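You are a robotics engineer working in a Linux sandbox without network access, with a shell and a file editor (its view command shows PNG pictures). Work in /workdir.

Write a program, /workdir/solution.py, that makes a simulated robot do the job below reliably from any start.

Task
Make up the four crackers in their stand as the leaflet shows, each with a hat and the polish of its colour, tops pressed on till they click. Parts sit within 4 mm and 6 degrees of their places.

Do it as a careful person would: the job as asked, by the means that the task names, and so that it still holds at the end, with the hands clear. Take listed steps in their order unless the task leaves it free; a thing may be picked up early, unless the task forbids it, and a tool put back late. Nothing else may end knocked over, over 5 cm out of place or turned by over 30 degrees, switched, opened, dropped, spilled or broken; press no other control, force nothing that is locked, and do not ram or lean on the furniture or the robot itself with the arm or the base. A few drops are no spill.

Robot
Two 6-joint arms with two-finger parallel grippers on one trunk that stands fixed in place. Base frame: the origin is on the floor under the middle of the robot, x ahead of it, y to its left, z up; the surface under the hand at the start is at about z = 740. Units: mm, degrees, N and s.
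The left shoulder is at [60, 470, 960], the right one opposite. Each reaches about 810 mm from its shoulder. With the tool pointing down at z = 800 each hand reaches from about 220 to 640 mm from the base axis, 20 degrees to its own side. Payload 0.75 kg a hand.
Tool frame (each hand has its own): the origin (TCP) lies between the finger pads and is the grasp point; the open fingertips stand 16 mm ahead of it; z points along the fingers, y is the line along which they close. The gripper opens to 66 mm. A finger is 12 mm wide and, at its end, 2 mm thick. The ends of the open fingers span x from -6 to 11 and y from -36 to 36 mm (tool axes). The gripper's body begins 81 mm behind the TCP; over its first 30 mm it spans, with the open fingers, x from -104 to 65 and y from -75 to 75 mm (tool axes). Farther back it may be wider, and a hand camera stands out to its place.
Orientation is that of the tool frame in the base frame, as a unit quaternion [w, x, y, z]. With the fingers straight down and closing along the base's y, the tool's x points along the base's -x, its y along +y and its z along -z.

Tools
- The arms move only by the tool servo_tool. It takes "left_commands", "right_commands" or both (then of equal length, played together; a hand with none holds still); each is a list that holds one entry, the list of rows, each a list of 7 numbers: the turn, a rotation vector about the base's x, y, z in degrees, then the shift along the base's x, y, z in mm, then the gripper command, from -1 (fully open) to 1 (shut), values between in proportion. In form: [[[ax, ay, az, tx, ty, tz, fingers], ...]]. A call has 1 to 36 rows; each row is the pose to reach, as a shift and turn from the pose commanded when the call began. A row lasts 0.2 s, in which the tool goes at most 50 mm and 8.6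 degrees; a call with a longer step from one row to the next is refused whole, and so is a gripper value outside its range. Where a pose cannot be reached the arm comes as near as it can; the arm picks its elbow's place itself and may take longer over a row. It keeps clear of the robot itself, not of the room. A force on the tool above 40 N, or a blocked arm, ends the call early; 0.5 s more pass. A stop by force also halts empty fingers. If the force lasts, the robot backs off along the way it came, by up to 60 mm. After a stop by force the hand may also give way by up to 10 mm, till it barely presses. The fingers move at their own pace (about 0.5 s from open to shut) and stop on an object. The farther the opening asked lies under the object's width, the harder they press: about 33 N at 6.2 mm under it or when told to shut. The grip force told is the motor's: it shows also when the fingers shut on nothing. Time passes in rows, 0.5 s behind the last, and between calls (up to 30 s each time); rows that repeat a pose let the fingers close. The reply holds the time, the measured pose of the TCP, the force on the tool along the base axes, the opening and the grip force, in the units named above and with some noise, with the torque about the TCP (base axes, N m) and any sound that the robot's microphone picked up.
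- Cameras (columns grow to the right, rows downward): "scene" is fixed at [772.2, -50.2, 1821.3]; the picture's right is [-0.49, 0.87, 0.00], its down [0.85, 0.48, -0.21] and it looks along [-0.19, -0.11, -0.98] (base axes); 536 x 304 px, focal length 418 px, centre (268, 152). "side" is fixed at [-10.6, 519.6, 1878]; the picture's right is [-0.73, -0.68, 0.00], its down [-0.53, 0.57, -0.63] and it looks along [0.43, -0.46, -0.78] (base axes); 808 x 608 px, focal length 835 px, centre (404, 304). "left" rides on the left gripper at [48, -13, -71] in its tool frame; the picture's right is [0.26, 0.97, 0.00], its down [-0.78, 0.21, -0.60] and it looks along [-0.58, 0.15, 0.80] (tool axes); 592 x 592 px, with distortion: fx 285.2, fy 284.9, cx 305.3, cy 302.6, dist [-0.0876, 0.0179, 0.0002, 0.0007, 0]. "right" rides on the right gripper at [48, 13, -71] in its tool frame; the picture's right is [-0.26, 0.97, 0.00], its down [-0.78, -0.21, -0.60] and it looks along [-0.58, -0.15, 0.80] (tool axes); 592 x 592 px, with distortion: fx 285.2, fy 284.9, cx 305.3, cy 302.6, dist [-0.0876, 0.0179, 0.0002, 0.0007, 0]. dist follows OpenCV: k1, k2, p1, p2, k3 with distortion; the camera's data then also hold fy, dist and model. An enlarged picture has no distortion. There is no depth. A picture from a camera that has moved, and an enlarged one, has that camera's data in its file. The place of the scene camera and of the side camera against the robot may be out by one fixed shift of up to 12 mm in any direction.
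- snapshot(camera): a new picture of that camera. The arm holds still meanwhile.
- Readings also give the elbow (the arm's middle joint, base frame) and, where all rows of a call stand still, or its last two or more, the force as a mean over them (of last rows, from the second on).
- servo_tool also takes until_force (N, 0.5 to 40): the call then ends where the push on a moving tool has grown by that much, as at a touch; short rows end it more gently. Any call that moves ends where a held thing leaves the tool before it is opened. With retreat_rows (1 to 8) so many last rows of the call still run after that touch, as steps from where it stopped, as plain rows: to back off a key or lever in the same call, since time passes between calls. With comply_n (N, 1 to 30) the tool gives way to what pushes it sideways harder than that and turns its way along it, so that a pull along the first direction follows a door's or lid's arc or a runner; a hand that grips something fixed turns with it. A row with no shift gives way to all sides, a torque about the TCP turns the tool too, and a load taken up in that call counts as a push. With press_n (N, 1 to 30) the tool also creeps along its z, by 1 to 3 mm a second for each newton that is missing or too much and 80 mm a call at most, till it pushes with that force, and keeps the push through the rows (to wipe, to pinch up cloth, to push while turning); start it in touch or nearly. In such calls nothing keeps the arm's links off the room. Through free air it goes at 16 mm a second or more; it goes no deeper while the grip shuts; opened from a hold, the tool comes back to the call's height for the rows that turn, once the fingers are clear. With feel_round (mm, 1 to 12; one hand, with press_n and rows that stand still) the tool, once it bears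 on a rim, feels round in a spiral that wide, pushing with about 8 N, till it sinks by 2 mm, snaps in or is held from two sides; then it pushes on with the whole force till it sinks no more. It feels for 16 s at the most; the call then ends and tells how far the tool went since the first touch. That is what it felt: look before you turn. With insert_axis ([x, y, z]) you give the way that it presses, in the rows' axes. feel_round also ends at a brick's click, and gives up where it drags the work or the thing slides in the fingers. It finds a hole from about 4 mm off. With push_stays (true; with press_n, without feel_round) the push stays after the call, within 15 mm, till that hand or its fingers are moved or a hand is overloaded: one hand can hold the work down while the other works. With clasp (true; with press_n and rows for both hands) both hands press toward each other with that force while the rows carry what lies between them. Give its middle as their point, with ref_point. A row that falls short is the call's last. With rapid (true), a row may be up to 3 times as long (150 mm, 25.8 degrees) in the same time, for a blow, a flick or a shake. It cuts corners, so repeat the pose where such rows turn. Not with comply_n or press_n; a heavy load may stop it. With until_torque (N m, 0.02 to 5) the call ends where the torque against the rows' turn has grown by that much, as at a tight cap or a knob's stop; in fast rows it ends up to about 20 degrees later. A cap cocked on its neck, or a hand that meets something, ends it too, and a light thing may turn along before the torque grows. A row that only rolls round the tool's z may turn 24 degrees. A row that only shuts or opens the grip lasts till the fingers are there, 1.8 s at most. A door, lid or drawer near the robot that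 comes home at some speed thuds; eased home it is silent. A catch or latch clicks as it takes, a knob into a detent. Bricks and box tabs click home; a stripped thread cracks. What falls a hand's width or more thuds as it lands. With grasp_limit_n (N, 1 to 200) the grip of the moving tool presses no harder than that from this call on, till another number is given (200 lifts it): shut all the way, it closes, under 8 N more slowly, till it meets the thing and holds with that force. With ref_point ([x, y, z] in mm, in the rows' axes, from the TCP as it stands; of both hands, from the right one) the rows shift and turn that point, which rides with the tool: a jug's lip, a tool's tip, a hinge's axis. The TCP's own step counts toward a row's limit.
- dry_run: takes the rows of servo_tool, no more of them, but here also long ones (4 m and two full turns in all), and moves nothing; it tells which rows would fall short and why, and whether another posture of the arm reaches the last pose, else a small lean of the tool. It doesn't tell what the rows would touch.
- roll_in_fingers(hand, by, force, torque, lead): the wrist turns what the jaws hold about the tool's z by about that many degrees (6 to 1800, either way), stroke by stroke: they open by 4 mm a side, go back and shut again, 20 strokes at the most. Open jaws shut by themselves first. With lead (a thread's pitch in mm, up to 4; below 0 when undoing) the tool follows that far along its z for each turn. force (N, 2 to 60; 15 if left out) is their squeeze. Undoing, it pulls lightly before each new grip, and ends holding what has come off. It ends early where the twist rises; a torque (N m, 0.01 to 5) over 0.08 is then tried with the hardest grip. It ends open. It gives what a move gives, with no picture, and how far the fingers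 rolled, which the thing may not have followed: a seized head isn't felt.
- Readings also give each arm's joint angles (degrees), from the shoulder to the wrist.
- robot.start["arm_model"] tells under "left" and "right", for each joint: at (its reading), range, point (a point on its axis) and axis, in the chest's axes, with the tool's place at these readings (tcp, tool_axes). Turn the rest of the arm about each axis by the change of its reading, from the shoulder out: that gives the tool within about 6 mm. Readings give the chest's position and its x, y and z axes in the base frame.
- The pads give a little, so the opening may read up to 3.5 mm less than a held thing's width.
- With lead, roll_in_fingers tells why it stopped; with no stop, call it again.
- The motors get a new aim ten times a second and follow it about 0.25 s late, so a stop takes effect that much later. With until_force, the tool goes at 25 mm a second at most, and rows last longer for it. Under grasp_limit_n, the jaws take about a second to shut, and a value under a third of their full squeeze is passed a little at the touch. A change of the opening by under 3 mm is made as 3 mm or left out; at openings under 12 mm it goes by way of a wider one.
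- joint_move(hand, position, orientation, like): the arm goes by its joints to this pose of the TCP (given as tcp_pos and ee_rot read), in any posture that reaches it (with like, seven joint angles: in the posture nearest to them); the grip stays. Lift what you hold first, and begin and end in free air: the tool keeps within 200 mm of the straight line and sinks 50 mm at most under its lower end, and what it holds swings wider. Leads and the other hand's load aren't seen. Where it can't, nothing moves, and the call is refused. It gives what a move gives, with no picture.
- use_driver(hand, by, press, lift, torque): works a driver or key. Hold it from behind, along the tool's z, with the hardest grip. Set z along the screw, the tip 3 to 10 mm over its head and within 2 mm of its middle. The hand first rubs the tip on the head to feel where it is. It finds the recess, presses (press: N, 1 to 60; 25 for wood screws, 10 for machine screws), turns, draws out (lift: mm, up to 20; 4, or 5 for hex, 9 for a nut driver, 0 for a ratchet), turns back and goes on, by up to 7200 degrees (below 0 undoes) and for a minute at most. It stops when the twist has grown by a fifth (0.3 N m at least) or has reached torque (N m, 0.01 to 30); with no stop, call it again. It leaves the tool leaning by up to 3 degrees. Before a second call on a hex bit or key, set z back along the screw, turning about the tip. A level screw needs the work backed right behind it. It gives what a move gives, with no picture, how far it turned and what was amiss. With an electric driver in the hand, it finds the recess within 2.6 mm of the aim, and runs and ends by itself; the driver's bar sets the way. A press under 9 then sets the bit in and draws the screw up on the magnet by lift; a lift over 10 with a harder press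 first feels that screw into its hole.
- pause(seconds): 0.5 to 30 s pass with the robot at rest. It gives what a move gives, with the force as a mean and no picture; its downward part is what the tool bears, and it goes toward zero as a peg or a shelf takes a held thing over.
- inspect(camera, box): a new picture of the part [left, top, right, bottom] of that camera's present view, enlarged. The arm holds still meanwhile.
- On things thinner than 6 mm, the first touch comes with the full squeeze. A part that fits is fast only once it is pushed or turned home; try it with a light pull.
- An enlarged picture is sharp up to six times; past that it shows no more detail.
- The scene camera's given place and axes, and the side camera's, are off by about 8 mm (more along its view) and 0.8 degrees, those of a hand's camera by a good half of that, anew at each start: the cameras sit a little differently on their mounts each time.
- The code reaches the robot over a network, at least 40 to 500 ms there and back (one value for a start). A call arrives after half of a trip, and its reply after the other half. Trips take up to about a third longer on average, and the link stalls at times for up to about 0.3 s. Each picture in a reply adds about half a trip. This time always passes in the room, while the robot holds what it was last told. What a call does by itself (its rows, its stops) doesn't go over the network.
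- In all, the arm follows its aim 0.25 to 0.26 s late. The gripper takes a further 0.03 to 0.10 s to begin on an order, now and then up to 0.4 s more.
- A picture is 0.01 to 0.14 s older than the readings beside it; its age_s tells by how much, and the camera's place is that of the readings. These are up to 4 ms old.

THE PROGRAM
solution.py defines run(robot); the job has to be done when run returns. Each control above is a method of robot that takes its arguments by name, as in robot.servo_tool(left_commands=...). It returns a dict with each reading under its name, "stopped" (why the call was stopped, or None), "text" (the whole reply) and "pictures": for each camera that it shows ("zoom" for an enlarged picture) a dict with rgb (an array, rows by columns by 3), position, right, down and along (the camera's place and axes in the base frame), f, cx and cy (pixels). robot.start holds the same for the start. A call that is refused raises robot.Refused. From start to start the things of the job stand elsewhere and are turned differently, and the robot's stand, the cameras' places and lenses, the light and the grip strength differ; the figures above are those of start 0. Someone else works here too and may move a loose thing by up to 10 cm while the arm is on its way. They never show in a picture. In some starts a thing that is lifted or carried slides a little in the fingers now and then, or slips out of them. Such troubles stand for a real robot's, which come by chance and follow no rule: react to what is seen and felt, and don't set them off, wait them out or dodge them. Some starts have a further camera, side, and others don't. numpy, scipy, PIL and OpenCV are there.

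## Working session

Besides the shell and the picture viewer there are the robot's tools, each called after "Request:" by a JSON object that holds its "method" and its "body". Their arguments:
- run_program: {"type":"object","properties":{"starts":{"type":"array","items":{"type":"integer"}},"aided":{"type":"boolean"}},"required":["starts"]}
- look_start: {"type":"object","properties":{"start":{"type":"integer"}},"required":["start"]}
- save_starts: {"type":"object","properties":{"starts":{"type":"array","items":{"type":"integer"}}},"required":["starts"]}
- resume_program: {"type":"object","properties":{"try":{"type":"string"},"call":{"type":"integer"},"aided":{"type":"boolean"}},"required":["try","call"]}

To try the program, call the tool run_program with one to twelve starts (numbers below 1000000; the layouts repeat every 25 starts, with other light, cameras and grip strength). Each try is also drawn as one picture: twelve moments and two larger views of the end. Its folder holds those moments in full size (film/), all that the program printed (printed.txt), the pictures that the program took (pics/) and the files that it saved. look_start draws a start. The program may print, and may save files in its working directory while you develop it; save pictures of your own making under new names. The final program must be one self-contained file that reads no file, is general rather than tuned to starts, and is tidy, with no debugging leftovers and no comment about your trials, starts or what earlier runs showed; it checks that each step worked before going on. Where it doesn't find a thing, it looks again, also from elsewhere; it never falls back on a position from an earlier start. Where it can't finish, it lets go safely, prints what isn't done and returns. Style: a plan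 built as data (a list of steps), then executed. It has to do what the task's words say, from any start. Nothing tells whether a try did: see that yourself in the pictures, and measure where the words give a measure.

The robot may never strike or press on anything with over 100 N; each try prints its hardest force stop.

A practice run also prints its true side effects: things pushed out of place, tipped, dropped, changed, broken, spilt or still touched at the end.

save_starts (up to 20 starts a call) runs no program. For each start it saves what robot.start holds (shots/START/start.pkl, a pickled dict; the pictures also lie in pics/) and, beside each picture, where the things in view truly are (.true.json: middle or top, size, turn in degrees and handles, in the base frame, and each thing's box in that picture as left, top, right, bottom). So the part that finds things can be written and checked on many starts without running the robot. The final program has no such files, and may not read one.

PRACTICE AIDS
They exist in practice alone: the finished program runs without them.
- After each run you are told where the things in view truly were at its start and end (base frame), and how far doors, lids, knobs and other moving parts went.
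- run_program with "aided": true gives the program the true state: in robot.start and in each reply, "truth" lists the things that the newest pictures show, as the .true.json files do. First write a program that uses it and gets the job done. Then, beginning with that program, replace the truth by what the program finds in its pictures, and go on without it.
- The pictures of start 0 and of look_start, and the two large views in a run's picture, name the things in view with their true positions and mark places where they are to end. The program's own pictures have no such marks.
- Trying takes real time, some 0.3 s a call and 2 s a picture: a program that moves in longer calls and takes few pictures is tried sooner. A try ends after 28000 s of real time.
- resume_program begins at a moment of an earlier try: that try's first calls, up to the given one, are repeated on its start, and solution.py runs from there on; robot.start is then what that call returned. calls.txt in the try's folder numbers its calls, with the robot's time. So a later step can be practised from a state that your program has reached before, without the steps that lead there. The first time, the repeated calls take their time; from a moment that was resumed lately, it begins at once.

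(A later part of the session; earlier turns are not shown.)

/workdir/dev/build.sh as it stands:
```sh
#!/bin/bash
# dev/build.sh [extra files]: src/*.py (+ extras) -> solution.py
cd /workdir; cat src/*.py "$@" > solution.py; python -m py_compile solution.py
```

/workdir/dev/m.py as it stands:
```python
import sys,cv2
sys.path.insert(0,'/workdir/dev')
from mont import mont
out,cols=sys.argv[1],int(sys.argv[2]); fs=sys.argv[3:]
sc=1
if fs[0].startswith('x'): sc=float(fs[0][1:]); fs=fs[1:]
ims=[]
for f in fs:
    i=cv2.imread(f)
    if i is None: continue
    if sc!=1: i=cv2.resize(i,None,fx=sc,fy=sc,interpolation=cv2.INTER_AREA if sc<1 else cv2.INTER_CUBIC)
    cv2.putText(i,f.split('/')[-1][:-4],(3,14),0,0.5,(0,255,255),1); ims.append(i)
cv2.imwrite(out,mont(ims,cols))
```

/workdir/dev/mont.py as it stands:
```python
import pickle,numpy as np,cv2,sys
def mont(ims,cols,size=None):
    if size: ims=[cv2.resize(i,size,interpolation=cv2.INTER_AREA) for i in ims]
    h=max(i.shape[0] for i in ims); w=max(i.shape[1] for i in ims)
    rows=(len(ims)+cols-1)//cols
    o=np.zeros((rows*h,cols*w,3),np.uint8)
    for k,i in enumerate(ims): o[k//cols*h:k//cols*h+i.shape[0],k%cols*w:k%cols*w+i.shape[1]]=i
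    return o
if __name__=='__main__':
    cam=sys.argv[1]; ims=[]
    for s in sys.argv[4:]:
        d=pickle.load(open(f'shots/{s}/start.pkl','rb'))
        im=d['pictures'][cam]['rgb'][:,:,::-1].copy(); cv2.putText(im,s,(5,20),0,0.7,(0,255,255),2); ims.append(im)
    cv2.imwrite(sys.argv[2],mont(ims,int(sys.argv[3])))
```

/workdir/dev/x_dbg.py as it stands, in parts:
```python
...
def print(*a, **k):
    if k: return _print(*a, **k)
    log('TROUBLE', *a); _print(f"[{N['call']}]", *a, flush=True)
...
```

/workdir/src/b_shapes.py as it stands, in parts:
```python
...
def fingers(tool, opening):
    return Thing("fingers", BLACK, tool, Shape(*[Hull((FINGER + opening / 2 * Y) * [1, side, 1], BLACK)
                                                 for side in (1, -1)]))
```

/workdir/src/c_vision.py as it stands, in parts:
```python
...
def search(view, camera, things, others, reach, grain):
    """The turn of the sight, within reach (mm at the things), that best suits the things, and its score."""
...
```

Request:
{"method": "run_program", "body": {"starts": [0,3]}}

```text
start 0: the program crashed; ended at 36 s after 13 calls; force stops 0; side effects: none; picture: runs/022_start0/film.png
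truly, at the start (base frame, mm): cracker stand middle [653.0, -80.0, 757.0], turned 91.0 degrees; red cracker base middle [499.0, -271.0, 791.0], turned 93.0 degrees; rolled paper hat middle [541.0, -13.0, 764.0], turned -7.0 degrees; red nail polish middle [535.0, 175.0, 773.0], turned -16.0 degrees; green cracker base middle [639.0, 174.0, 791.0], turned -54.0 degrees; rolled paper hat middle [479.0, -17.0, 764.0], turned 17.0 degrees; green nail polish middle [612.0, -420.0, 773.0], turned 81.0 degrees; gold cracker base middle [708.0, -387.0, 791.0], turned 33.0 degrees; rolled paper hat middle [402.0, -360.0, 764.0], turned -85.0 degrees; gold nail polish middle [621.0, -377.0, 773.0], turned 167.0 degrees; blue cracker base middle [367.0, -11.0, 791.0], turned 173.0 degrees; rolled paper hat middle [483.0, -484.0, 764.0], turned -157.0 degrees; blue nail polish middle [635.0, -312.0, 773.0], turned -41.0 degrees; red cracker top middle [570.0, 271.0, 764.0], turned -19.0 degrees; green cracker top middle [407.0, -180.0, 764.0], turned -121.0 degrees; gold cracker top middle [416.0, 157.0, 764.0], turned 124.0 degrees
truly, at the end (base frame, mm): cracker stand middle [653.0, -80.0, 757.0], turned 91.0 degrees; red cracker base middle [499.0, -271.0, 791.0], turned 93.0 degrees; rolled paper hat middle [541.0, -13.0, 764.0], turned -7.0 degrees; red nail polish middle [535.0, 175.0, 773.0], turned -16.0 degrees; green cracker base middle [639.0, 174.0, 791.0], turned -54.0 degrees; rolled paper hat middle [479.0, -17.0, 764.0], turned 17.0 degrees; green nail polish middle [612.0, -420.0, 773.0], turned 81.0 degrees; gold cracker base middle [708.0, -387.0, 791.0], turned 33.0 degrees; rolled paper hat middle [402.0, -360.0, 764.0], turned -85.0 degrees;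 gold nail polish middle [621.0, -377.0, 773.0], turned 167.0 degrees; blue cracker base middle [367.0, -11.0, 791.0], turned 173.0 degrees; rolled paper hat middle [483.0, -484.0, 764.0], turned -157.0 degrees; blue nail polish middle [635.0, -312.0, 773.0], turned -41.0 degrees; red cracker top middle [570.0, 271.0, 764.0], turned -19.0 degrees; green cracker top middle [407.0, -180.0, 764.0], turned -121.0 degrees; gold cracker top middle [416.0, 157.0, 764.0], turned 124.0 degrees
Traceback (most recent call last):
  File "solution.py", line 1703, in run
    try: _run(Spy(robot))
         ~~~~^^^^^^^^^^^^
  File "solution.py", line 1586, in run
    attempt(job, Step("find"), errors)
    ~~~~~~~^^^^^^^^^^^^^^^^^^^^^^^^^^^
  File "solution.py", line 1577, in attempt
    getattr(job, step.action)(*(step.kind, step.colour) if step.kind else ())
    ~~~~~~~~~~~~~~~~~~~~~~~~~^^^^^^^^^^^^^^^^^^^^^^^^^^^^^^^^^^^^^^^^^^^^^^^^
  File "solution.py", line 1504, in find
    self.look_around(everywhere=True)
    ~~~~~~~~~~~~~~~~^^^^^^^^^^^^^^^^^
  File "solution.py", line 1360, in look_around
    self.world.look(arm, seeking=True)
    ~~~~~~~~~~~~~~~^^^^^^^^^^^^^^^^^^^
  File "solution.py", line 1626, in look
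    view = View.of(self.robot.pic[arm.name]); im = view.image.astype(np.uint8)[:, :, ::-1].copy()
                   ^^^^^^^^^^
AttributeError: 'World' object has no attribute 'robot'

start 3: the program crashed; ended at 32 s after 13 calls; force stops 0; side effects: none; picture: runs/022_start3/film.png
truly, at the start (base frame, mm): cracker stand middle [609.0, -86.0, 757.0], turned -109.0 degrees; red cracker base middle [445.0, -194.0, 791.0], turned -13.0 degrees; rolled paper hat middle [677.0, 139.0, 764.0], turned 165.0 degrees; red nail polish middle [352.0, -27.0, 773.0], turned -67.0 degrees; green cracker base middle [453.0, 324.0, 791.0], turned 125.0 degrees; rolled paper hat middle [427.0, 99.0, 764.0], turned 1.0 degrees; green nail polish middle [616.0, -286.0, 773.0], turned 1.0 degrees; gold cracker base middle [334.0, -247.0, 791.0], turned 149.0 degrees; rolled paper hat middle [272.0, -357.0, 764.0], turned -39.0 degrees; gold nail polish middle [448.0, -118.0, 773.0], turned -77.0 degrees; blue cracker base middle [258.0, -15.0, 791.0], turned -27.0 degrees; rolled paper hat middle [676.0, -315.0, 764.0], turned 75.0 degrees; blue nail polish middle [515.0, -296.0, 773.0], turned -76.0 degrees; red cracker top middle [589.0, 232.0, 764.0], turned -177.0 degrees; green cracker top middle [403.0, -497.0, 764.0], turned 159.0 degrees; gold cracker top middle [407.0, 7.0, 764.0], turned -91.0 degrees
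truly, at the end (base frame, mm): cracker stand middle [609.0, -86.0, 757.0], turned -109.0 degrees; red cracker base middle [445.0, -194.0, 791.0], turned -13.0 degrees; rolled paper hat middle [677.0, 139.0, 764.0], turned 165.0 degrees; red nail polish middle [352.0, -27.0, 773.0], turned -67.0 degrees; green cracker base middle [453.0, 324.0, 791.0], turned 125.0 degrees; rolled paper hat middle [427.0, 99.0, 764.0], turned 1.0 degrees; green nail polish middle [616.0, -286.0, 773.0], turned 1.0 degrees; gold cracker base middle [334.0, -247.0, 791.0], turned 149.0 degrees; rolled paper hat middle [272.0, -357.0, 764.0], turned -39.0 degrees; gold nail polish middle [448.0, -118.0, 773.0], turned -77.0 degrees; blue cracker base middle [258.0, -15.0, 791.0], turned -27.0 degrees; rolled paper hat middle [676.0, -315.0, 764.0], turned 75.0 degrees; blue nail polish middle [515.0, -296.0, 773.0], turned -76.0 degrees; red cracker top middle [589.0, 232.0, 764.0], turned -177.0 degrees; green cracker top middle [403.0, -497.0, 764.0], turned 159.0 degrees; gold cracker top middle [407.0, 7.0, 764.0], turned -91.0 degrees
Traceback (most recent call last):
  File "solution.py", line 1703, in run
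    try: _run(Spy(robot))
         ~~~~^^^^^^^^^^^^
  File "solution.py", line 1586, in run
    attempt(job, Step("find"), errors)
    ~~~~~~~^^^^^^^^^^^^^^^^^^^^^^^^^^^
  File "solution.py", line 1577, in attempt
    getattr(job, step.action)(*(step.kind, step.colour) if step.kind else ())
    ~~~~~~~~~~~~~~~~~~~~~~~~~^^^^^^^^^^^^^^^^^^^^^^^^^^^^^^^^^^^^^^^^^^^^^^^^
  File "solution.py", line 1504, in find
    self.look_around(everywhere=True)
    ~~~~~~~~~~~~~~~~^^^^^^^^^^^^^^^^^
  File "solution.py", line 1360, in look_around
    self.world.look(arm, seeking=True)
    ~~~~~~~~~~~~~~~^^^^^^^^^^^^^^^^^^^
  File "solution.py", line 1626, in look
    view = View.of(self.robot.pic[arm.name]); im = view.image.astype(np.uint8)[:, :, ::-1].copy()
                   ^^^^^^^^^^
AttributeError: 'World' object has no attribute 'robot'
```

```bash
cd /workdir && sed -i 's/self\.robot\.pic\[/arm.robot.pic[/g' dev/x_dbg.py && grep -n "self.robot" dev/x_dbg.py | cut -c1-120; dev/build.sh dev/x_dbg.py && echo ok
```

```text
59:    _grip(self, opening, force); log(f"   grip {opening} {force} -> {self.opening} ff {self.robot.last[self.name + '_
ok
```

Request:
{"method": "run_program", "body": {"starts": [0,3]}}

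```text
start 0: the program ran to its end; ended at 2048 s after 1053 calls; force stops 0; side effects: none; picture: runs/023_start0/film.png
truly, at the start (base frame, mm): cracker stand middle [653.0, -80.0, 757.0], turned 91.0 degrees; red cracker base middle [499.0, -271.0, 791.0], turned 93.0 degrees; rolled paper hat middle [541.0, -13.0, 764.0], turned -7.0 degrees; red nail polish middle [535.0, 175.0, 773.0], turned -16.0 degrees; green cracker base middle [639.0, 174.0, 791.0], turned -54.0 degrees; rolled paper hat middle [479.0, -17.0, 764.0], turned 17.0 degrees; green nail polish middle [612.0, -420.0, 773.0], turned 81.0 degrees; gold cracker base middle [708.0, -387.0, 791.0], turned 33.0 degrees; rolled paper hat middle [402.0, -360.0, 764.0], turned -85.0 degrees; gold nail polish middle [621.0, -377.0, 773.0], turned 167.0 degrees; blue cracker base middle [367.0, -11.0, 791.0], turned 173.0 degrees; rolled paper hat middle [483.0, -484.0, 764.0], turned -157.0 degrees; blue nail polish middle [635.0, -312.0, 773.0], turned -41.0 degrees; red cracker top middle [570.0, 271.0, 764.0], turned -19.0 degrees; green cracker top middle [407.0, -180.0, 764.0], turned -121.0 degrees; gold cracker top middle [416.0, 157.0, 764.0], turned 124.0 degrees
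truly, at the end (base frame, mm): cracker stand middle [653.0, -80.0, 757.0], turned 91.0 degrees; red cracker base middle [646.0, -200.0, 799.0], turned 50.0 degrees; rolled paper hat middle [643.0, 41.0, 838.0], turned 42.0 degrees; red nail polish middle [645.0, -200.0, 847.0], turned -10.0 degrees; green cracker base middle [645.0, -120.0, 799.0], turned -42.0 degrees; rolled paper hat middle [643.0, -40.0, 838.0], turned 74.0 degrees; green nail polish middle [642.0, -119.0, 847.0], turned 49.0 degrees; gold cracker base middle [644.0, -40.0, 799.0], turned -2.0 degrees; rolled paper hat middle [644.0, -120.0, 838.0], turned -132.0 degrees; gold nail polish middle [642.0, -41.0, 847.0], turned -137.0 degrees; blue cracker base middle [644.0, 41.0, 799.0], turned 132.0 degrees; rolled paper hat middle [646.0, -201.0, 838.0], turned 160.0 degrees; blue nail polish middle [643.0, 41.0, 847.0], turned -157.0 degrees; red cracker top middle [646.0, -200.0, 895.0], turned -117.0 degrees; green cracker top middle [645.0, -120.0, 895.0], turned -165.0 degrees; gold cracker top middle [644.0, -40.0, 895.0], turned -78.0 degrees
[111] fit the base of the blue cracker: blue base does not go into its place
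[194] fit the base of the blue cracker: blue base does not go into its place
[271] fit the base of the blue cracker: blue base does not go into its place
[395] fit the base of the green cracker: green base does not go into its place
[434] fit the base of the green cracker: the right arm cannot go straight to where it should
[699] fit the polish of the blue cracker: blue polish does not go into its place
[896] fit the top of the blue cracker: blue top lies so in the fingers that it cannot be put there
[919] fit the top of the blue cracker: blue top is not where it was

start 3: the program ran to its end; ended at 1885 s after 1224 calls; force stops 0; side effects: none; picture: runs/023_start3/film.png
truly, at the start (base frame, mm): cracker stand middle [609.0, -86.0, 757.0], turned -109.0 degrees; red cracker base middle [445.0, -194.0, 791.0], turned -13.0 degrees; rolled paper hat middle [677.0, 139.0, 764.0], turned 165.0 degrees; red nail polish middle [352.0, -27.0, 773.0], turned -67.0 degrees; green cracker base middle [453.0, 324.0, 791.0], turned 125.0 degrees; rolled paper hat middle [427.0, 99.0, 764.0], turned 1.0 degrees; green nail polish middle [616.0, -286.0, 773.0], turned 1.0 degrees; gold cracker base middle [334.0, -247.0, 791.0], turned 149.0 degrees; rolled paper hat middle [272.0, -357.0, 764.0], turned -39.0 degrees; gold nail polish middle [448.0, -118.0, 773.0], turned -77.0 degrees; blue cracker base middle [258.0, -15.0, 791.0], turned -27.0 degrees; rolled paper hat middle [676.0, -315.0, 764.0], turned 75.0 degrees; blue nail polish middle [515.0, -296.0, 773.0], turned -76.0 degrees; red cracker top middle [589.0, 232.0, 764.0], turned -177.0 degrees; green cracker top middle [403.0, -497.0, 764.0], turned 159.0 degrees; gold cracker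 top middle [407.0, 7.0, 764.0], turned -91.0 degrees
truly, at the end (base frame, mm): cracker stand middle [609.0, -86.0, 757.0], turned -109.0 degrees; red cracker base middle [655.0, 27.0, 799.0], turned 146.0 degrees; rolled paper hat middle [577.0, -202.0, 838.0], turned 28.0 degrees; red nail polish middle [653.0, 27.0, 847.0], turned 26.0 degrees; green cracker base middle [628.0, -50.0, 799.0], turned 57.0 degrees; rolled paper hat middle [654.0, 27.0, 838.0], turned 66.0 degrees; green nail polish middle [627.0, -49.0, 847.0], turned -17.0 degrees; gold cracker base middle [602.0, -126.0, 799.0], turned 56.0 degrees; rolled paper hat middle [601.0, -126.0, 838.0], turned 99.0 degrees; gold nail polish middle [600.0, -126.0, 847.0], turned -72.0 degrees; blue cracker base middle [577.0, -202.0, 799.0], turned -15.0 degrees; rolled paper hat middle [628.0, -50.0, 838.0], turned 34.0 degrees; blue nail polish middle [578.0, -201.0, 847.0], turned -95.0 degrees; red cracker top middle [655.0, 27.0, 895.0], turned 123.0 degrees; green cracker top middle [218.0, -658.0, 799.0], turned 125.0 degrees; gold cracker top middle [407.0, 7.0, 764.0], turned -91.0 degrees
ould
[762] fit the polish of the red cracker: the hat is not where it was
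[892] fit the top of the red cracker: red base is not where it was
[983] fit the top of the green cracker: the right arm cannot go straight to where it should
[996] fit the top of the green cracker: green top lies so in the fingers that it cannot be put there
[1007] fit the top of the green cracker: green top lies so in the fingers that it cannot be put there
[1018] fit the top of the green cracker: green top lies so in the fingers that it cannot be put there
[1029] fit the top of the green cracker: green top lies so in the fingers that it cannot be put there
[1040] fit the top of the green cracker: green top lies so in the fingers that it cannot be put there
[1051] fit the top of the green cracker: green top lies so in the fingers that it cannot be put there
[1062] fit the top of the green cracker: green top lies so in the fingers that it cannot be put there
[1064] fit the top of the gold cracker: green top is not where it was
[1077] fit the top of the gold cracker: green top lies so in the fingers that it cannot be put there
[1088] fit the top of the gold cracker: green top lies so in the fingers that it cannot be put there
[1099] fit the top of the gold cracker: green top lies so in the fingers that it cannot be put there
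[1110] fit the top of the gold cracker: green top lies so in the fingers that it cannot be put there
[1121] fit the top of the gold cracker: green top lies so in the fingers that it cannot be put there
[1132] fit the top of the gold cracker: green top lies so in the fingers that it cannot be put there
[1143] fit the top of the gold cracker: green top lies so in the fingers that it cannot be put there
[1145] fit the top of the blue cracker: green top is not where it was
[1158] fit the top of the blue cracker: green top lies so in the fingers that it cannot be put there
[1169] fit the top of the blue cracker: green top lies so in the fingers that it cannot be put there
[1180] fit the top of the blue cracker: green top lies so in the fingers that it cannot be put there
[1191] fit the top of the blue cracker: green top lies so in the fingers that it cannot be put there
[1202] fit the top of the blue cracker: green top lies so in the fingers that it cannot be put there
[1213] fit the top of the blue cracker: green top lies so in the fingers that it cannot be put there
[1224] fit the top of the blue cracker: green top lies so in the fingers that it cannot be put there
```

```bash
cd /workdir
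grep -E "^\[[0-9]+\] (take|TROUBLE|END)" runs/023_start0/log.txt | cut -c1-170; echo;  grep -E "^\[[0-9]+\] (take|TROUBLE|END)" runs/023_start3/log.txt | cut -c1-170 | head -42
```

```text
[28] take gold base [ 710. -388.  791.] right tilt 55 bite 77 cost 0.4 to [647.9 -40.9 747.8] t=94
[50] take blue base [371.1 -11.9 791. ] left tilt 48 bite 77 cost 0.4 to [646.9  39.2 747.8] t=150
[111] TROUBLE fit the base of the blue cracker: blue base does not go into its place
[132] take blue base [292.2 -89.2 791. ] left tilt 48 bite 77 cost 0.4 to [647.1  39.5 747. ] t=328
[194] TROUBLE fit the base of the blue cracker: blue base does not go into its place
[215] take blue base [293.7 -60.8 791. ] left tilt 55 bite 77 cost 0.4 to [647.1  39.5 747. ] t=500
[271] TROUBLE fit the base of the blue cracker: blue base does not go into its place
[292] take blue base [306.5  60.2 791. ] left tilt 48 bite 77 cost 0.4 to [647.2  39.6 746.9] t=671
[313] take green base [642.6 173.5 790.9] left tilt 30 bite 77 cost 4.3 to [305.  60. 740.] t=716
[330] take green base [305.6  60.3 791. ] right tilt 40 bite 77 cost 0.2 to [ 649.1 -120.7  747.7] t=757
[395] TROUBLE fit the base of the green cracker: green base does not go into its place
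[417] take green base [336.7  59.7 791. ] right tilt 40 bite 77 cost 0.2 to [ 648.7 -121.6  748.1] t=968
[434] TROUBLE fit the base of the green cracker: the right arm cannot go straight to where it should
[455] take green base [364.2  16.1 791. ] right tilt 40 bite 77 cost 0.2 to [ 648.6 -121.7  748.1] t=1078
[492] take red base [ 501.6 -271.8  791.1] right tilt 30 bite 77 cost 0.1 to [ 649.2 -201.5  748.8] t=1167
[516] take the hat [480.8 -17.8 764.4] right tilt 55 bite 41 cost 0.4 to [648.2 -41.3 821.4] t=1223
[537] take the hat [543.8 -12.2 764.1] left tilt 48 bite 41 cost 0.4 to [647.9  39.5 821. ] t=1276
[564] take the hat [ 404.3 -359.6  764. ] right tilt 40 bite 41 cost 0.2 to [ 650.2 -122.5  821.2] t=1346
[592] take the hat [ 484.7 -484.4  764. ] right tilt 30 bite 41 cost 0.1 to [ 651.1 -202.9  821. ] t=1420
[615] take gold polish [ 624.  -378.8  772.5] right tilt 55 bite 58 cost 0.6 to [649.5 -41.6 818. ] t=1469
[638] take blue polish [ 639.3 -313.6  772.3] right tilt 76 bite 58 cost 3.5 to [647.7  36.4 818.6] t=1520
[699] TROUBLE fit the polish of the blue cracker: blue polish does not go into its place
[722] take blue polish [321.2  91.7 772.9] left tilt 55 bite 58 cost 0.4 to [644.3  37.9 818.1] t=1680
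[745] take green polish [ 615.8 -421.4  772.6] right tilt 40 bite 58 cost 0.2 to [ 649.7 -119.8  818.1] t=1737
[769] take red polish [539.5 174.9 772.7] left tilt 0 bite 58 cost 4.1 to [320.  30. 740.] t=1803
[787] take red polish [320.9  29.9 773. ] right tilt 30 bite 58 cost 0.1 to [ 649.4 -199.4  820.9] t=1845
[811] take gold top [419.9 156.9 764. ] left tilt 48 bite 36 cost 5.4 to [290.  15. 740.] t=1915
[834] take gold top [292.1  15.7 799. ] right tilt 55 bite 36 cost 0.5 to [649.6 -41.4 835.9] t=1976
[863] take blue top [ 699.5 -590.2  763.9] right tilt 55 bite 36 cost 5.1 to [335.  75. 740.] t=2071
[881] take blue top [336.2  77.  798.9] left tilt 55 bite 36 cost 0.4 to [647.6  39.3 835.9] t=2123
[896] TROUBLE fit the top of the blue cracker: blue top lies so in the fingers that it cannot be put there
[917] take blue top [366.4  60.4 764. ] left tilt 55 bite 36 cost 0.4 to [647.6  39.3 835.9] t=2216
[919] TROUBLE fit the top of the blue cracker: blue top is not where it was
[932] take blue top [398.4 100.6 799. ] left tilt 48 bite 36 cost 0.4 to [647.3  39.5 835.9] t=2239
[963] take green top [ 411.5 -180.1  764.1] right tilt 48 bite 36 cost 0.6 to [ 649.1 -121.5  836.1] t=2336
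[998] take red top [574.8 271.  763.5] left tilt 83 bite 36 cost 5.6 to [306.   0. 764.] t=2446
[1016] take red top [366.9  -6.2 763.8] right tilt 69 bite 36 cost 0.7 to [ 650.1 -201.7  836.2] t=2492
[1053] END t=2607

[28] take red base [ 444.5 -194.   791. ] right tilt 15 bite 77 cost 4.8 to [290. 105. 740.] t=81
[45] take red base [290.5 105.6 791. ] left tilt 55 bite 77 cost 0.8 to [653.6  24.9 747.9] t=123
[103] TROUBLE fit the base of the red cracker: red base does not go into its place
[125] take red base [290.4 104.2 791.1] left tilt 55 bite 77 cost 0.7 to [653.2  25.  748.7] t=270
[166] take green base [453.3 323.9 791. ] left tilt 0 bite 77 cost 4.2 to [290. 105. 740.] t=347
[183] take green base [288.4 106.7 790.9] right tilt 40 bite 77 cost 0.3 to [628.  -51.2 748.3] t=382
[226] TROUBLE fit the base of the green cracker: the right arm cannot go straight to where it should
[248] take green base [292.1 105.  790.9] right tilt 40 bite 77 cost 0.2 to [628.  -52.2 748.3] t=622
[280] TROUBLE fit the base of the green cracker: the right arm cannot go straight to where it should
[302] take green base [291.2 103.3 790.9] right tilt 40 bite 77 cost 0.3 to [628.1 -51.8 748.3] t=814
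[324] take gold base [ 333.  -247.9  791.1] right tilt 30 bite 77 cost 0.1 to [ 602.5 -127.6  748.9] t=890
[346] take blue base [257.  -15.8 790.8] right tilt 15 bite 77 cost 0.0 to [ 577.4 -203.7  748.3] t=934
[385] take the hat [425.7  98.1 764.2] left tilt 62 bite 41 cost 0.5 to [653.6  25.1 821.7] t=1014
[407] take the hat [ 675.3 -317.   764.3] right tilt 48 bite 41 cost 0.3 to [629.  -51.4 822.2] t=1059
[430] TROUBLE fit the hat of the green cracker: the right arm cannot go straight to where it should
[452] take the hat [290.1  90.3 764.2] right tilt 48 bite 41 cost 0.3 to [630.7 -50.6 821.8] t=1162
[454] TROUBLE fit the hat of the green cracker: the hat is not where it was
[467] take the hat [299.3 143.4 764. ] right tilt 48 bite 41 cost 0.3 to [629.8 -50.7 821.9] t=1184
[490] TROUBLE fit the hat of the green cracker: green base is not where it was
[512] take the hat [289.6  90.6 764.1] right tilt 40 bite 41 cost 0.3 to [628.3 -51.9 822.3] t=1297
[543] take the hat [ 270.6 -359.3  764. ] right tilt 30 bite 41 cost 0.2 to [ 602.3 -128.   822. ] t=1354
[560] TROUBLE fit the hat of the gold cracker: the right arm cannot go straight to where it should
[582] take the hat [290.5  75.6 764.1] right tilt 30 bite 41 cost 0.1 to [ 602.4 -126.9  822.5] t=1438
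[603] take the hat [674.9 136.7 764.6] left tilt 40 bite 41 cost 4.2 to [290.  60. 740.] t=1481
[621] take the hat [291.4  57.3 764.2] right tilt 15 bite 41 cost 0.0 to [ 577.9 -203.3  822. ] t=1521
[649] take red polish [350.3 -26.5 772.8] left tilt 62 bite 58 cost 0.5 to [652.9  22.8 818.8] t=1586
[680] TROUBLE fit the polish of the red cracker: the left arm fell short
[681] TROUBLE fit the polish of the red cracker: the left arm cannot go straight to where it should
[702] take red polish [290.3  32.3 751. ] left tilt 83 bite 58 flip cost 5.6 to [649.2  25.6 820.2] t=1710
[762] TROUBLE fit the polish of the red cracker: the hat is not where it was
[784] take red polish [290.4 104.5 751. ] left tilt 83 bite 58 flip cost 5.3 to [655.5  23.7 817.9] t=1893
[809] take green polish [ 615.6 -287.1  772.9] right tilt 40 bite 58 cost 0.2 to [629.6 -52.4 818.6] t=1944
[836] take gold polish [ 447.  -119.1  772.8] right tilt 30 bite 58 cost 0.1 to [ 601.7 -125.6  820.9] t=2000
[858] take blue polish [ 515.5 -297.9  772.8] right tilt 15 bite 58 cost 0.0 to [ 578.7 -203.4  818.7] t=2048
[880] take red top [589.9 232.1 763.7] left tilt 62 bite 36 cost 0.5 to [655.3  24.2 836.5] t=2100
[892] TROUBLE fit the top of the red cracker: red base is not where it was
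[914] take red top [ 291.4 -152.4  799. ] left tilt 62 bite 36 cost 0.5 to [654.   24.3 836.6] t=2182
[951] take green top [ 401.7 -499.7  764. ] right tilt 48 bite 36 cost 1.2 to [627.9 -51.5 836.6] t=2275
[983] TROUBLE fit the top of the green cracker: the right arm cannot go straight to where it should
[996] TROUBLE fit the top of the green cracker: green top lies so in the fingers that it cannot be put there
[1007] TROUBLE fit the top of the green cracker: green top lies so in the fingers that it cannot be put there
[1018] TROUBLE fit the top of the green cracker: green top lies so in the fingers that it cannot be put there
```

```bash
cd /workdir && awk -F'[][]' '$2>=52 && $2<=84' runs/023_start0/log.txt | cut -c1-215
```

```text
[53]    look l 0.5s jump [-2.6 -0.5 -0.7] blb:85 | blb moved [-2.3  2.7  1.7] at [371.2 -11.4 739.8] ax [-0.1 -0. ]
[54]    move l by [ 21.1  -1.9 -17.5] miss [ 3.  -1.5  0.1] F [-1.   5.3  2.3] op 61.9
[55]    look l 0.2s jump [ 0.4 -0.1  0.2] blb:84 | blb moved [ 0.6  0.4 -0.2] at [371.2 -11.3 739.8] ax [-0. -0.]
[56]    move l by [ 17.4   1.8 -19. ] miss [ 2.6  0.9 -0.4] F [-1.9  3.5  1.1] op 61.9
[57]    look l 0.3s jump [ 0.9 -0.3 -0.5] blb:93 | blb moved [ 0.3  0.2 -1.2] at [371.1 -11.4 739.8] ax [-0.1 -0. ]
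[58]    move l by [-24.6  -0.7  19.6] miss [ 0.9  0.8 -5.1] F [ 0.9 -4.2 -3.8] op 61.9
[59]    look l 0.2s jump [ 0.1 -0.3  0.5] blb:85 | blb moved [0.4 0.5 0.4] at [371.2 -11.3 739.9] ax [-0.1 -0. ]
[60]    move l by [ 17.7  -0.9 -13.5] miss [ 3.8  0.6 -1.1] F [-3.7  3.4  0.8] op 61.9
[61]    look l 0.3s jump [ 0.6 -0.2 -0.3] blb:90 | blb moved [ 0.4  0.2 -0.9] at [371.  -11.3 739.9] ax [-0.2 -0. ]
[62]    grip 0 12 -> 45.8 ff 10.0
[63]    move l by [ 0.  0. 35.] miss [ 1.4 -0.2 -4.6] F [-0.2 -1.2 -3. ] op 45.8
[64]    look l 0.3s jump [ 0.6 -0.1  0.2] blb:71 | grasp d [ 0.3 -0.9  0.7  0.1  0.3 -0.1] end [373.1 -12.  769.7]
[64] insert blue t=180
[64]    route l 0.4s [ -69.   31.   77.   52.   59. -105.] [-30.  37.  41. -31.  38.  34.] [-30.  59.  41. -31.  38.  34.]
[66]    look l 0.2s jump [ 0.7  0.5 -0.2] blb:73 stand:89 | stand moved [ 0.3 -0.1  0. ] at [655.9 -80.3 739.5] ax [0.3 0.1] | grasp d [ 0.1 -0.1 -0.4  0.1  0.  -0.1] end [649.9  37.6 796.2]
[67]    move l by [ -2.5   1.6 -16. ] miss [ 0.2  1.4 -3.1] F [ 1.6 -1.4  0.9] op 45.8
[68]    look l 0.2s jump [ 0.2  0.5 -0.2] blb:72 stand:87 | stand moved [-0.4 -0.8  0. ] at [655.9 -80.5 739.5] ax [0.4 0.2] | grasp d [ 0.  -0.   0.   0.   0.  -0.1] end [647.3  41.9 776.8]
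[69]    step [-0.03  0.    0.   -0.79 -0.54  0.  ] by [ 0.8 -2.9  1.8] miss [-0.7 -0.  -0.4] dq miss [ 0.05  0.07 -0.11 -0.17  0.25 -0.1 ] F [-3.4  1.6  0. ]
[70]    step [ 0.    0.    0.   -0.   -0.24  0.  ] by [ 1.  -0.2  0.5] miss [ 1.1 -0.8  2.1] dq miss [-0.02 -0.03 -0.22  0.01 -0.04  0.02] F [ 1.4 -1.4 -0.6]
[71]    step [0.   0.   0.   0.11 0.18 0.  ] by [-0.6  0.4 -0.5] miss [-0.6  0.7 -0.7] dq miss [-0.01  0.01 -0.02  0.3   0.2  -0.2 ] F [-1.2  0.5 -0.8]
[72]    step [0.   1.07 0.   0.   0.   0.  ] by [ -3.    1.9 -13.5] miss [ 0.9 -1.4  4.2] dq miss [ 0.04 -0.33  0.11 -0.7  -0.12  0.79] F [ 1.4 -0.2  0.6]
[73]    look l 0.2s jump [ 0.5  0.3 -0.1] blb:70 stand:87 | stand moved [ 0.3 -0.7 -0.4] at [655.8 -80.3 739.5] ax [0.4 0.2] | grasp d [-0.1  0.   0.  -0.1 -0.1  0.1] end [646.9  39.8 770.3]
[74]    move l by [-0.6 -0.9 26.8] miss [ 0.1  0.9 -1. ] F [-0.5 -0.2 -2.7] op 45.8
[75]    look l 0.2s jump [0.2 0.1 0.2] blb:76 stand:88 | stand moved [ 0.1 -0.6  0.2] at [655.8 -80.5 739.4] ax [0.5 0.2] | grasp d [-0.   0.   0.  -0.1  0.   0. ] end [647.3  40.6 796.2]
[76]    move l by [ -0.4  -1.1 -16.3] miss [ 0.3 -0.5  1.8] F [ 1.  -0.6  0.6] op 45.6
[77]    look l 0.3s jump [ 0.1  0.2 -0.5] blb:71 stand:88 | stand moved [-0.5 -0.2 -0.4] at [655.8 -80.4 739.4] ax [0.5 0.2] | grasp d [ 0.1 -0.1  0.1  0.   0.1 -0.2] end [647.7  38.9 781.2]
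[78]    step [-0.    0.    0.   -0.   -0.31  0.  ] by [ 1.2 -0.2  0.7] miss [ 0.   0.1 -0.9] dq miss [-0.01  0.03  0.1   0.01 -0.15  0.02] F [ 2.7 -1.8  0.5]
[79]    step [0.   1.17 0.   0.   0.   0.  ] by [ -3.2   2.1 -14.8] miss [ 1.  -0.7  4.5] dq miss [ 0.01 -0.31 -0.08 -0.09  0.08  0.2 ] F [-1.8  1.2  2.6]
[80]    look l 0.2s jump [ 0.1 -0.  -0.4] blb:73 stand:85 | stand moved [-0.1 -0.1 -0.3] at [655.7 -80.4 739.4] ax [0.6 0.2] | grasp d [-0.2  0.1 -0.  -0.1 -0.2  0. ] end [647.1  40.  770.4]
[81]    move l by [-0.2 -0.4 26.8] miss [ 1.5  0.6 -1.3] F [ 0.1  0.4 -2.9] op 45.6
[82]    look l 0.2s jump [0.3 0.  0.3] blb:73 stand:88 | stand moved [ 0.3 -0.3  0.2] at [655.9 -80.4 739.3] ax [0.5 0.2] | grasp d [-0.1  0.   0.2 -0.1 -0.   0. ] end [648.8  40.3 796.1]
[83]    move l by [ -1.6  -0.5 -16.1] miss [ 1.1 -0.2  0.2] F [0.5 0.4 1.5] op 45.6
[84]    look l 0.2s jump [ 0.3  0.1 -0.5] blb:71 stand:88 | stand moved [-0.1 -0.5 -0.5] at [655.8 -80.4 739.3] ax [0.5 0.2] | grasp d [ 0.1 -0.   0.1  0.   0.1 -0.1] end [648.8  39.6 779.6]
```

```bash
cd /workdir && python dev/m.py /tmp/a.png 2 x1.15 runs/023_start0/L0073.jpg runs/023_start0/L0068.jpg; awk -F'[][]' '$2>=425 && $2<=436' runs/023_start0/log.txt | cut -c1-215;  awk -F'[][]' '$2>=300 && $2<=313' runs/023_start0/log.txt | cut -c1-215
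```

```text
[425]    move r by [ 0.  0. 35.] miss [ 1.6  0.5 -1.8] F [ 0.2  1.  -2.1] op 45.1
[426]    look r 0.3s jump [-0.   0.2  0.4] grb:60 | grasp d [-0.6  0.6  0.1  0.2 -0.4 -0. ] end [339.2  60.6 774. ]
[426] insert green t=985
[426]    route r 0.4s [ 73.  37.  60. -42.  66.  91.] [ 32.  39.  53. -12.  40.  22.] [ 32.  51.  53. -12.  40.  22.]
[428]    look r 0.5s jump [ 0.7 -0.4  0.3] grb:49 stand:81 | stand moved [ 0.3  0.5 -0.1] at [655.4 -81.8 739.7] ax [0.8 0.3] | grasp d [ 0.7  0.3 -0.7 -0.4  1.   0.4] end [ 647.4 -121.2  794.2]
[429]    move r by [ -0.7  -0.6 -13.2] miss [-1.3  0.6 -1.1] F [2.  0.  1.6] op 45.1
[430]    look r 0.4s jump [ 0.1  0.3 -0.3] grb:51 stand:83 | stand moved [-0.1 -0.2 -0.3] at [655.3 -81.8 739.7] ax [0.8 0.5] | grasp d [-1.9 -0.3 -3.2  0.5 -2.7 -0.4] end [ 646.6 -121.6  783.4]
[431]    step [-0.    0.    0.   -0.58 -0.96  0.  ] by [3.8 1.3 2.3] miss [-0.1  0.2 -0.4] dq miss [ 0.01  0.02  0.06  0.   -0.1   0.03] F [ 1.2 -0.3  0. ]
[432]    step [-0.    0.    0.   -0.16 -0.09  0.  ] by [ 0.6 -0.1  0.3] miss [-0.5 -0.  -0.1] dq miss [-0.01 -0.01 -0.01  0.14  0.11 -0.  ] F [-0.4  0.2  0.7]
[433]    step [0.   1.52 0.   0.   0.   0.  ] by [ -4.1  -2.7 -18.2] miss [1.1 0.3 1.8] dq miss [-0.01 -0.09 -0.06 -0.09 -0.1   0.  ] F [-1.2 -0.6  1.9]
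[434]    look r 0.9s jump [-0.   0.1 -0.2] grb:41 stand:82 | stand moved [-0.2 -0.  -0.2] at [655.3 -81.8 739.8] ax [0.7 0.5] | grasp d [ 23.1  -0.5 -30.1  -0.1  30.2   0.1] end [ 612.5 -135.3  776.9]
[434] TROUBLE fit the base of the green cracker: the right arm cannot go straight to where it should
[434] recover  t=1007
[435]    step [0. 0. 0. 0. 0. 0.] by [0. 0. 0.] miss [1.  1.2 0.8] dq miss [ 0.05  0.42 -0.38 -0.04  0.03  0.01] F [2.1 1.9 2.3]
[436]    step [0. 0. 0. 0. 0. 0.] by [0. 0. 0.] miss [-0.1 -0.5  0.3] dq miss [-0.03  0.05 -0.2   0.09  0.32 -0.07] F [-3.6 -1.7 -0.8]
[300]    move l by [ 0.  0. 35.] miss [ 0.3  0.5 -3.1] F [ 3.6 -2.5 -2.2] op 45.1
[301]    look l 0.1s jump [0.9 0.8 0. ] blb:64 | grasp d [-0.5 -0.3  0.7 -0.   0.5  0.1] end [306.8  61.4 771.8]
[301] insert blue t=686
[301]    route l 0.4s [-39.  22.  74. -48.  90. 125.] [-30.  35.  69. -34.  36.  38.] [-30.  57.  44. -34.  36.  38.]
[303]    look l 0.2s jump [ 0.5 -0.3 -0.6] blb:70 stand:88 | stand moved [ 1.1  0.  -1. ] at [655.6 -80.3 739.3] ax [0.6 0.2] | grasp d [ 0.2 -0.2 -0.3  0.1  0.2 -0.1] end [646.3  36.5 792.6]
[304]    move l by [  0.4   2.5 -12.5] miss [1.  1.  0.7] F [-0.9  0.6  1.6] op 45.1
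[305]    look l 0.2s jump [ 0.2 -0.  -0. ] blb:72 stand:85 | stand moved [ 0.2 -0.1 -0.2] at [655.6 -80.2 739.4] ax [0.6 0.2] | grasp d [ 0.  -0.  -0.1 -0.   0.1 -0. ] end [648.1  40.4 780.8]
[306]    step [-0.    0.    0.   -0.49 -0.33  0.  ] by [ 0.7 -1.5  1.2] miss [ 0.4 -0.5  0.5] dq miss [ 0.03 -0.04  0.1  -0.48 -0.16  0.5 ] F [ 4.1 -1.4 -1. ]
[307]    step [0.   1.29 0.   0.   0.   0.  ] by [ -3.6   2.2 -16.3] miss [ 1.5 -0.7  3.7] dq miss [ 0.01 -0.28  0.06 -0.21 -0.22  0.32] F [-1.8  1.2  0.7]
[308]    look l 0.2s jump [ 0.3 -0.3 -0.4] blb:69 stand:86 | stand moved [ 0.2 -0.  -0.5] at [655.6 -80.3 739.4] ax [0.7 0.2] | grasp d [-0.1 -0.  -0.   0.  -0.1 -0. ] end [647.3  39.5 769.6]
[309]    move l by [ -1.1  -0.6 -22.5] miss [ 0.7 -0.5  3. ] F [0.7 0.5 2.5] op 45.1
[310]    look l 0.2s jump [ 0.2 -0.2 -0.4] blb:65 stand:83 | stand moved [-0.   0.  -0.5] at [655.6 -80.2 739.4] ax [0.5 0.2] | grasp d [ 0.   0.2  0.  -0.1  0.   0.2] end [648.4  38.8 749.7]
[311]    grip 62 200 -> 62.1 ff 0.1
[312]    move l by [-23.8  32.9  38.1] miss [ 2.5  1.1 -2.7] F [ 7.1 -3.6 -1.5] op 62.1
[313]    look l 0.2s jump [-0.3  0.6 -0.3] blb:84 | blb moved [-0.3 -0.3  1.3] at [647.5  39.2 746.2] ax [ 1.  -0.5]
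[313] take green base [642.6 173.5 790.9] left tilt 30 bite 77 cost 4.3 to [305.  60. 740.] t=716
[313]    route l 0.2s [-28.  43.  64. -46.  28.  52.] [-31.  40.  61.  17.  52. -45.] [-31.  45.  61.  17.  52. -45.]
```

View /tmp/a.png

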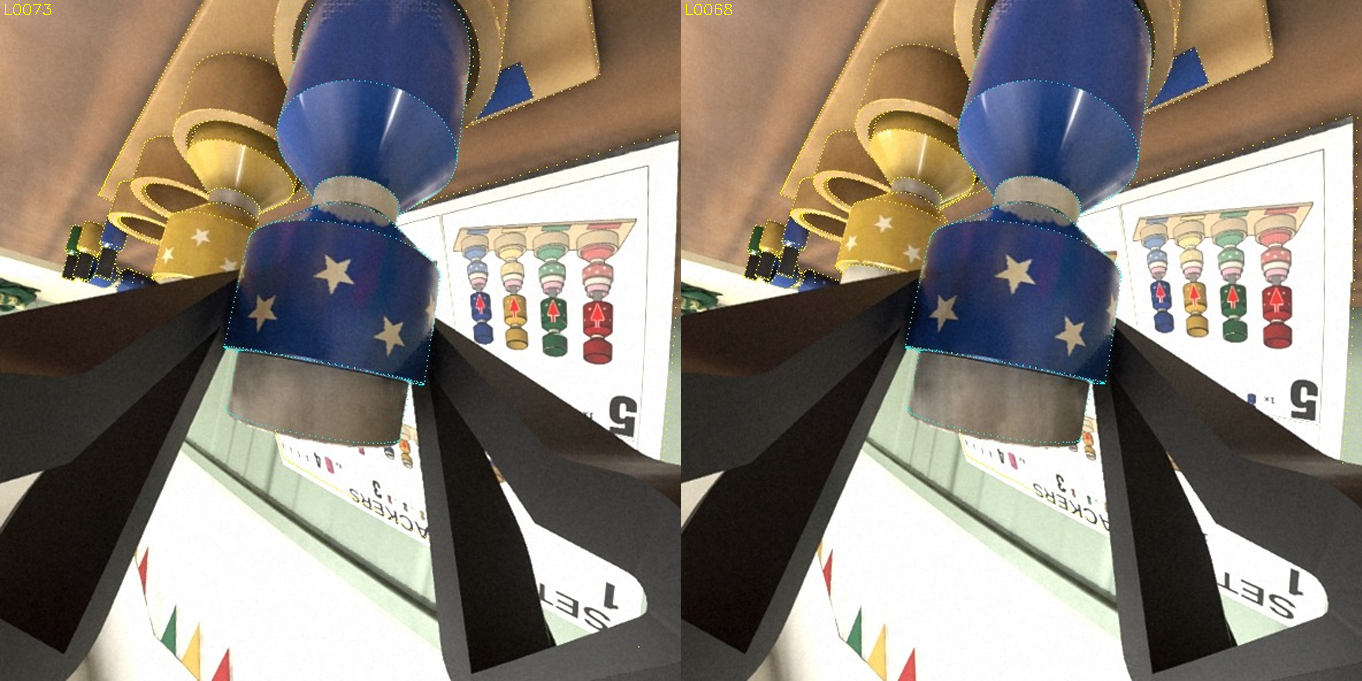

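```bash
cd /workdir && grep -n "grasp d" runs/023_start*/log.txt | python -c "
import sys,re,numpy as np
for l in sys.stdin:
    d=np.array(re.search(r'grasp d \[([^\]]*)\]',l).group(1).split(),float)
    if np.abs(d[3:]).max()>6 or np.abs(d[:3]).max()>6: print(l.split('/')[1][4:],re.search(r'\[(\d+)\]',l).group(1),re.search(r'\] (\w+:\d+)',l).group(1),d)
" | awk '{printf "%s; ", $0} NR%2==0{print ""}' | sed 's/  */ /g' | cut -c1-200; python dev/m.py /tmp/a.png 3 x0.78 runs/023_start0/L0430.jpg runs/023_start0/L0434.jpg runs/023_start3/L0226.jpg runs/023_start3/L0430.jpg runs/023_start3/L0560.jpg runs/023_start3/L0983.jpg
```

```text
start0 360 grb:46 [-1.6 -0.4 8.4 0.4 -5.5 -0.7]; start0 434 grb:41 [ 23.1 -0.5 -30.1 -0.1 30.2 0.1]; 
start0 449 grb:30 [-21.4 0.2 32.9 -0.1 -27.8 0.1]; start0 534 h:75 [-5.3 0.2 7.3 0. -0.5 -0.1]; 
start0 587 h:58 [ 3.6 1.1 -8.2 -1.2 12.1 1.1]; start0 766 grp:50 [ 12.2 0.3 -13. 0. 15. -0. ]; 
start0 896 blt:41 [-14.9 -0.2 -36.8 0. 71.1 -2.1]; start3 226 grb:31 [-8.1 -1.3 -9.8 1.4 -3.8 -0.9]; 
start3 242 grb:45 [10.3 0.9 8.2 -1.3 5.9 1. ]; start3 296 grb:35 [ 3.4 -1.2 7.9 -0.1 4. 0.1]; 
start3 426 h:59 [-3.5 -0.5 2.9 0.6 -7.8 -0.8]; start3 560 h:54 [-12.6 -0.2 3.2 0.5 -18.9 -0.2]; 
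start3 644 h:56 [-5.7 -0.3 -0.3 0.5 -7.9 -0.2]; start3 677 rep:66 [ 0.5 0.7 -25.7 -0.2 25.9 0.8]; 
start3 679 rep:49 [ -8.3 -0.3 -23. -0.3 29. -1.2]; start3 877 blp:57 [14. 0.4 -7.9 -0.2 13.7 0.1]; 
start3 983 grt:37 [-33.6 0. -21.3 1. -92.3 -0. ]; 
```

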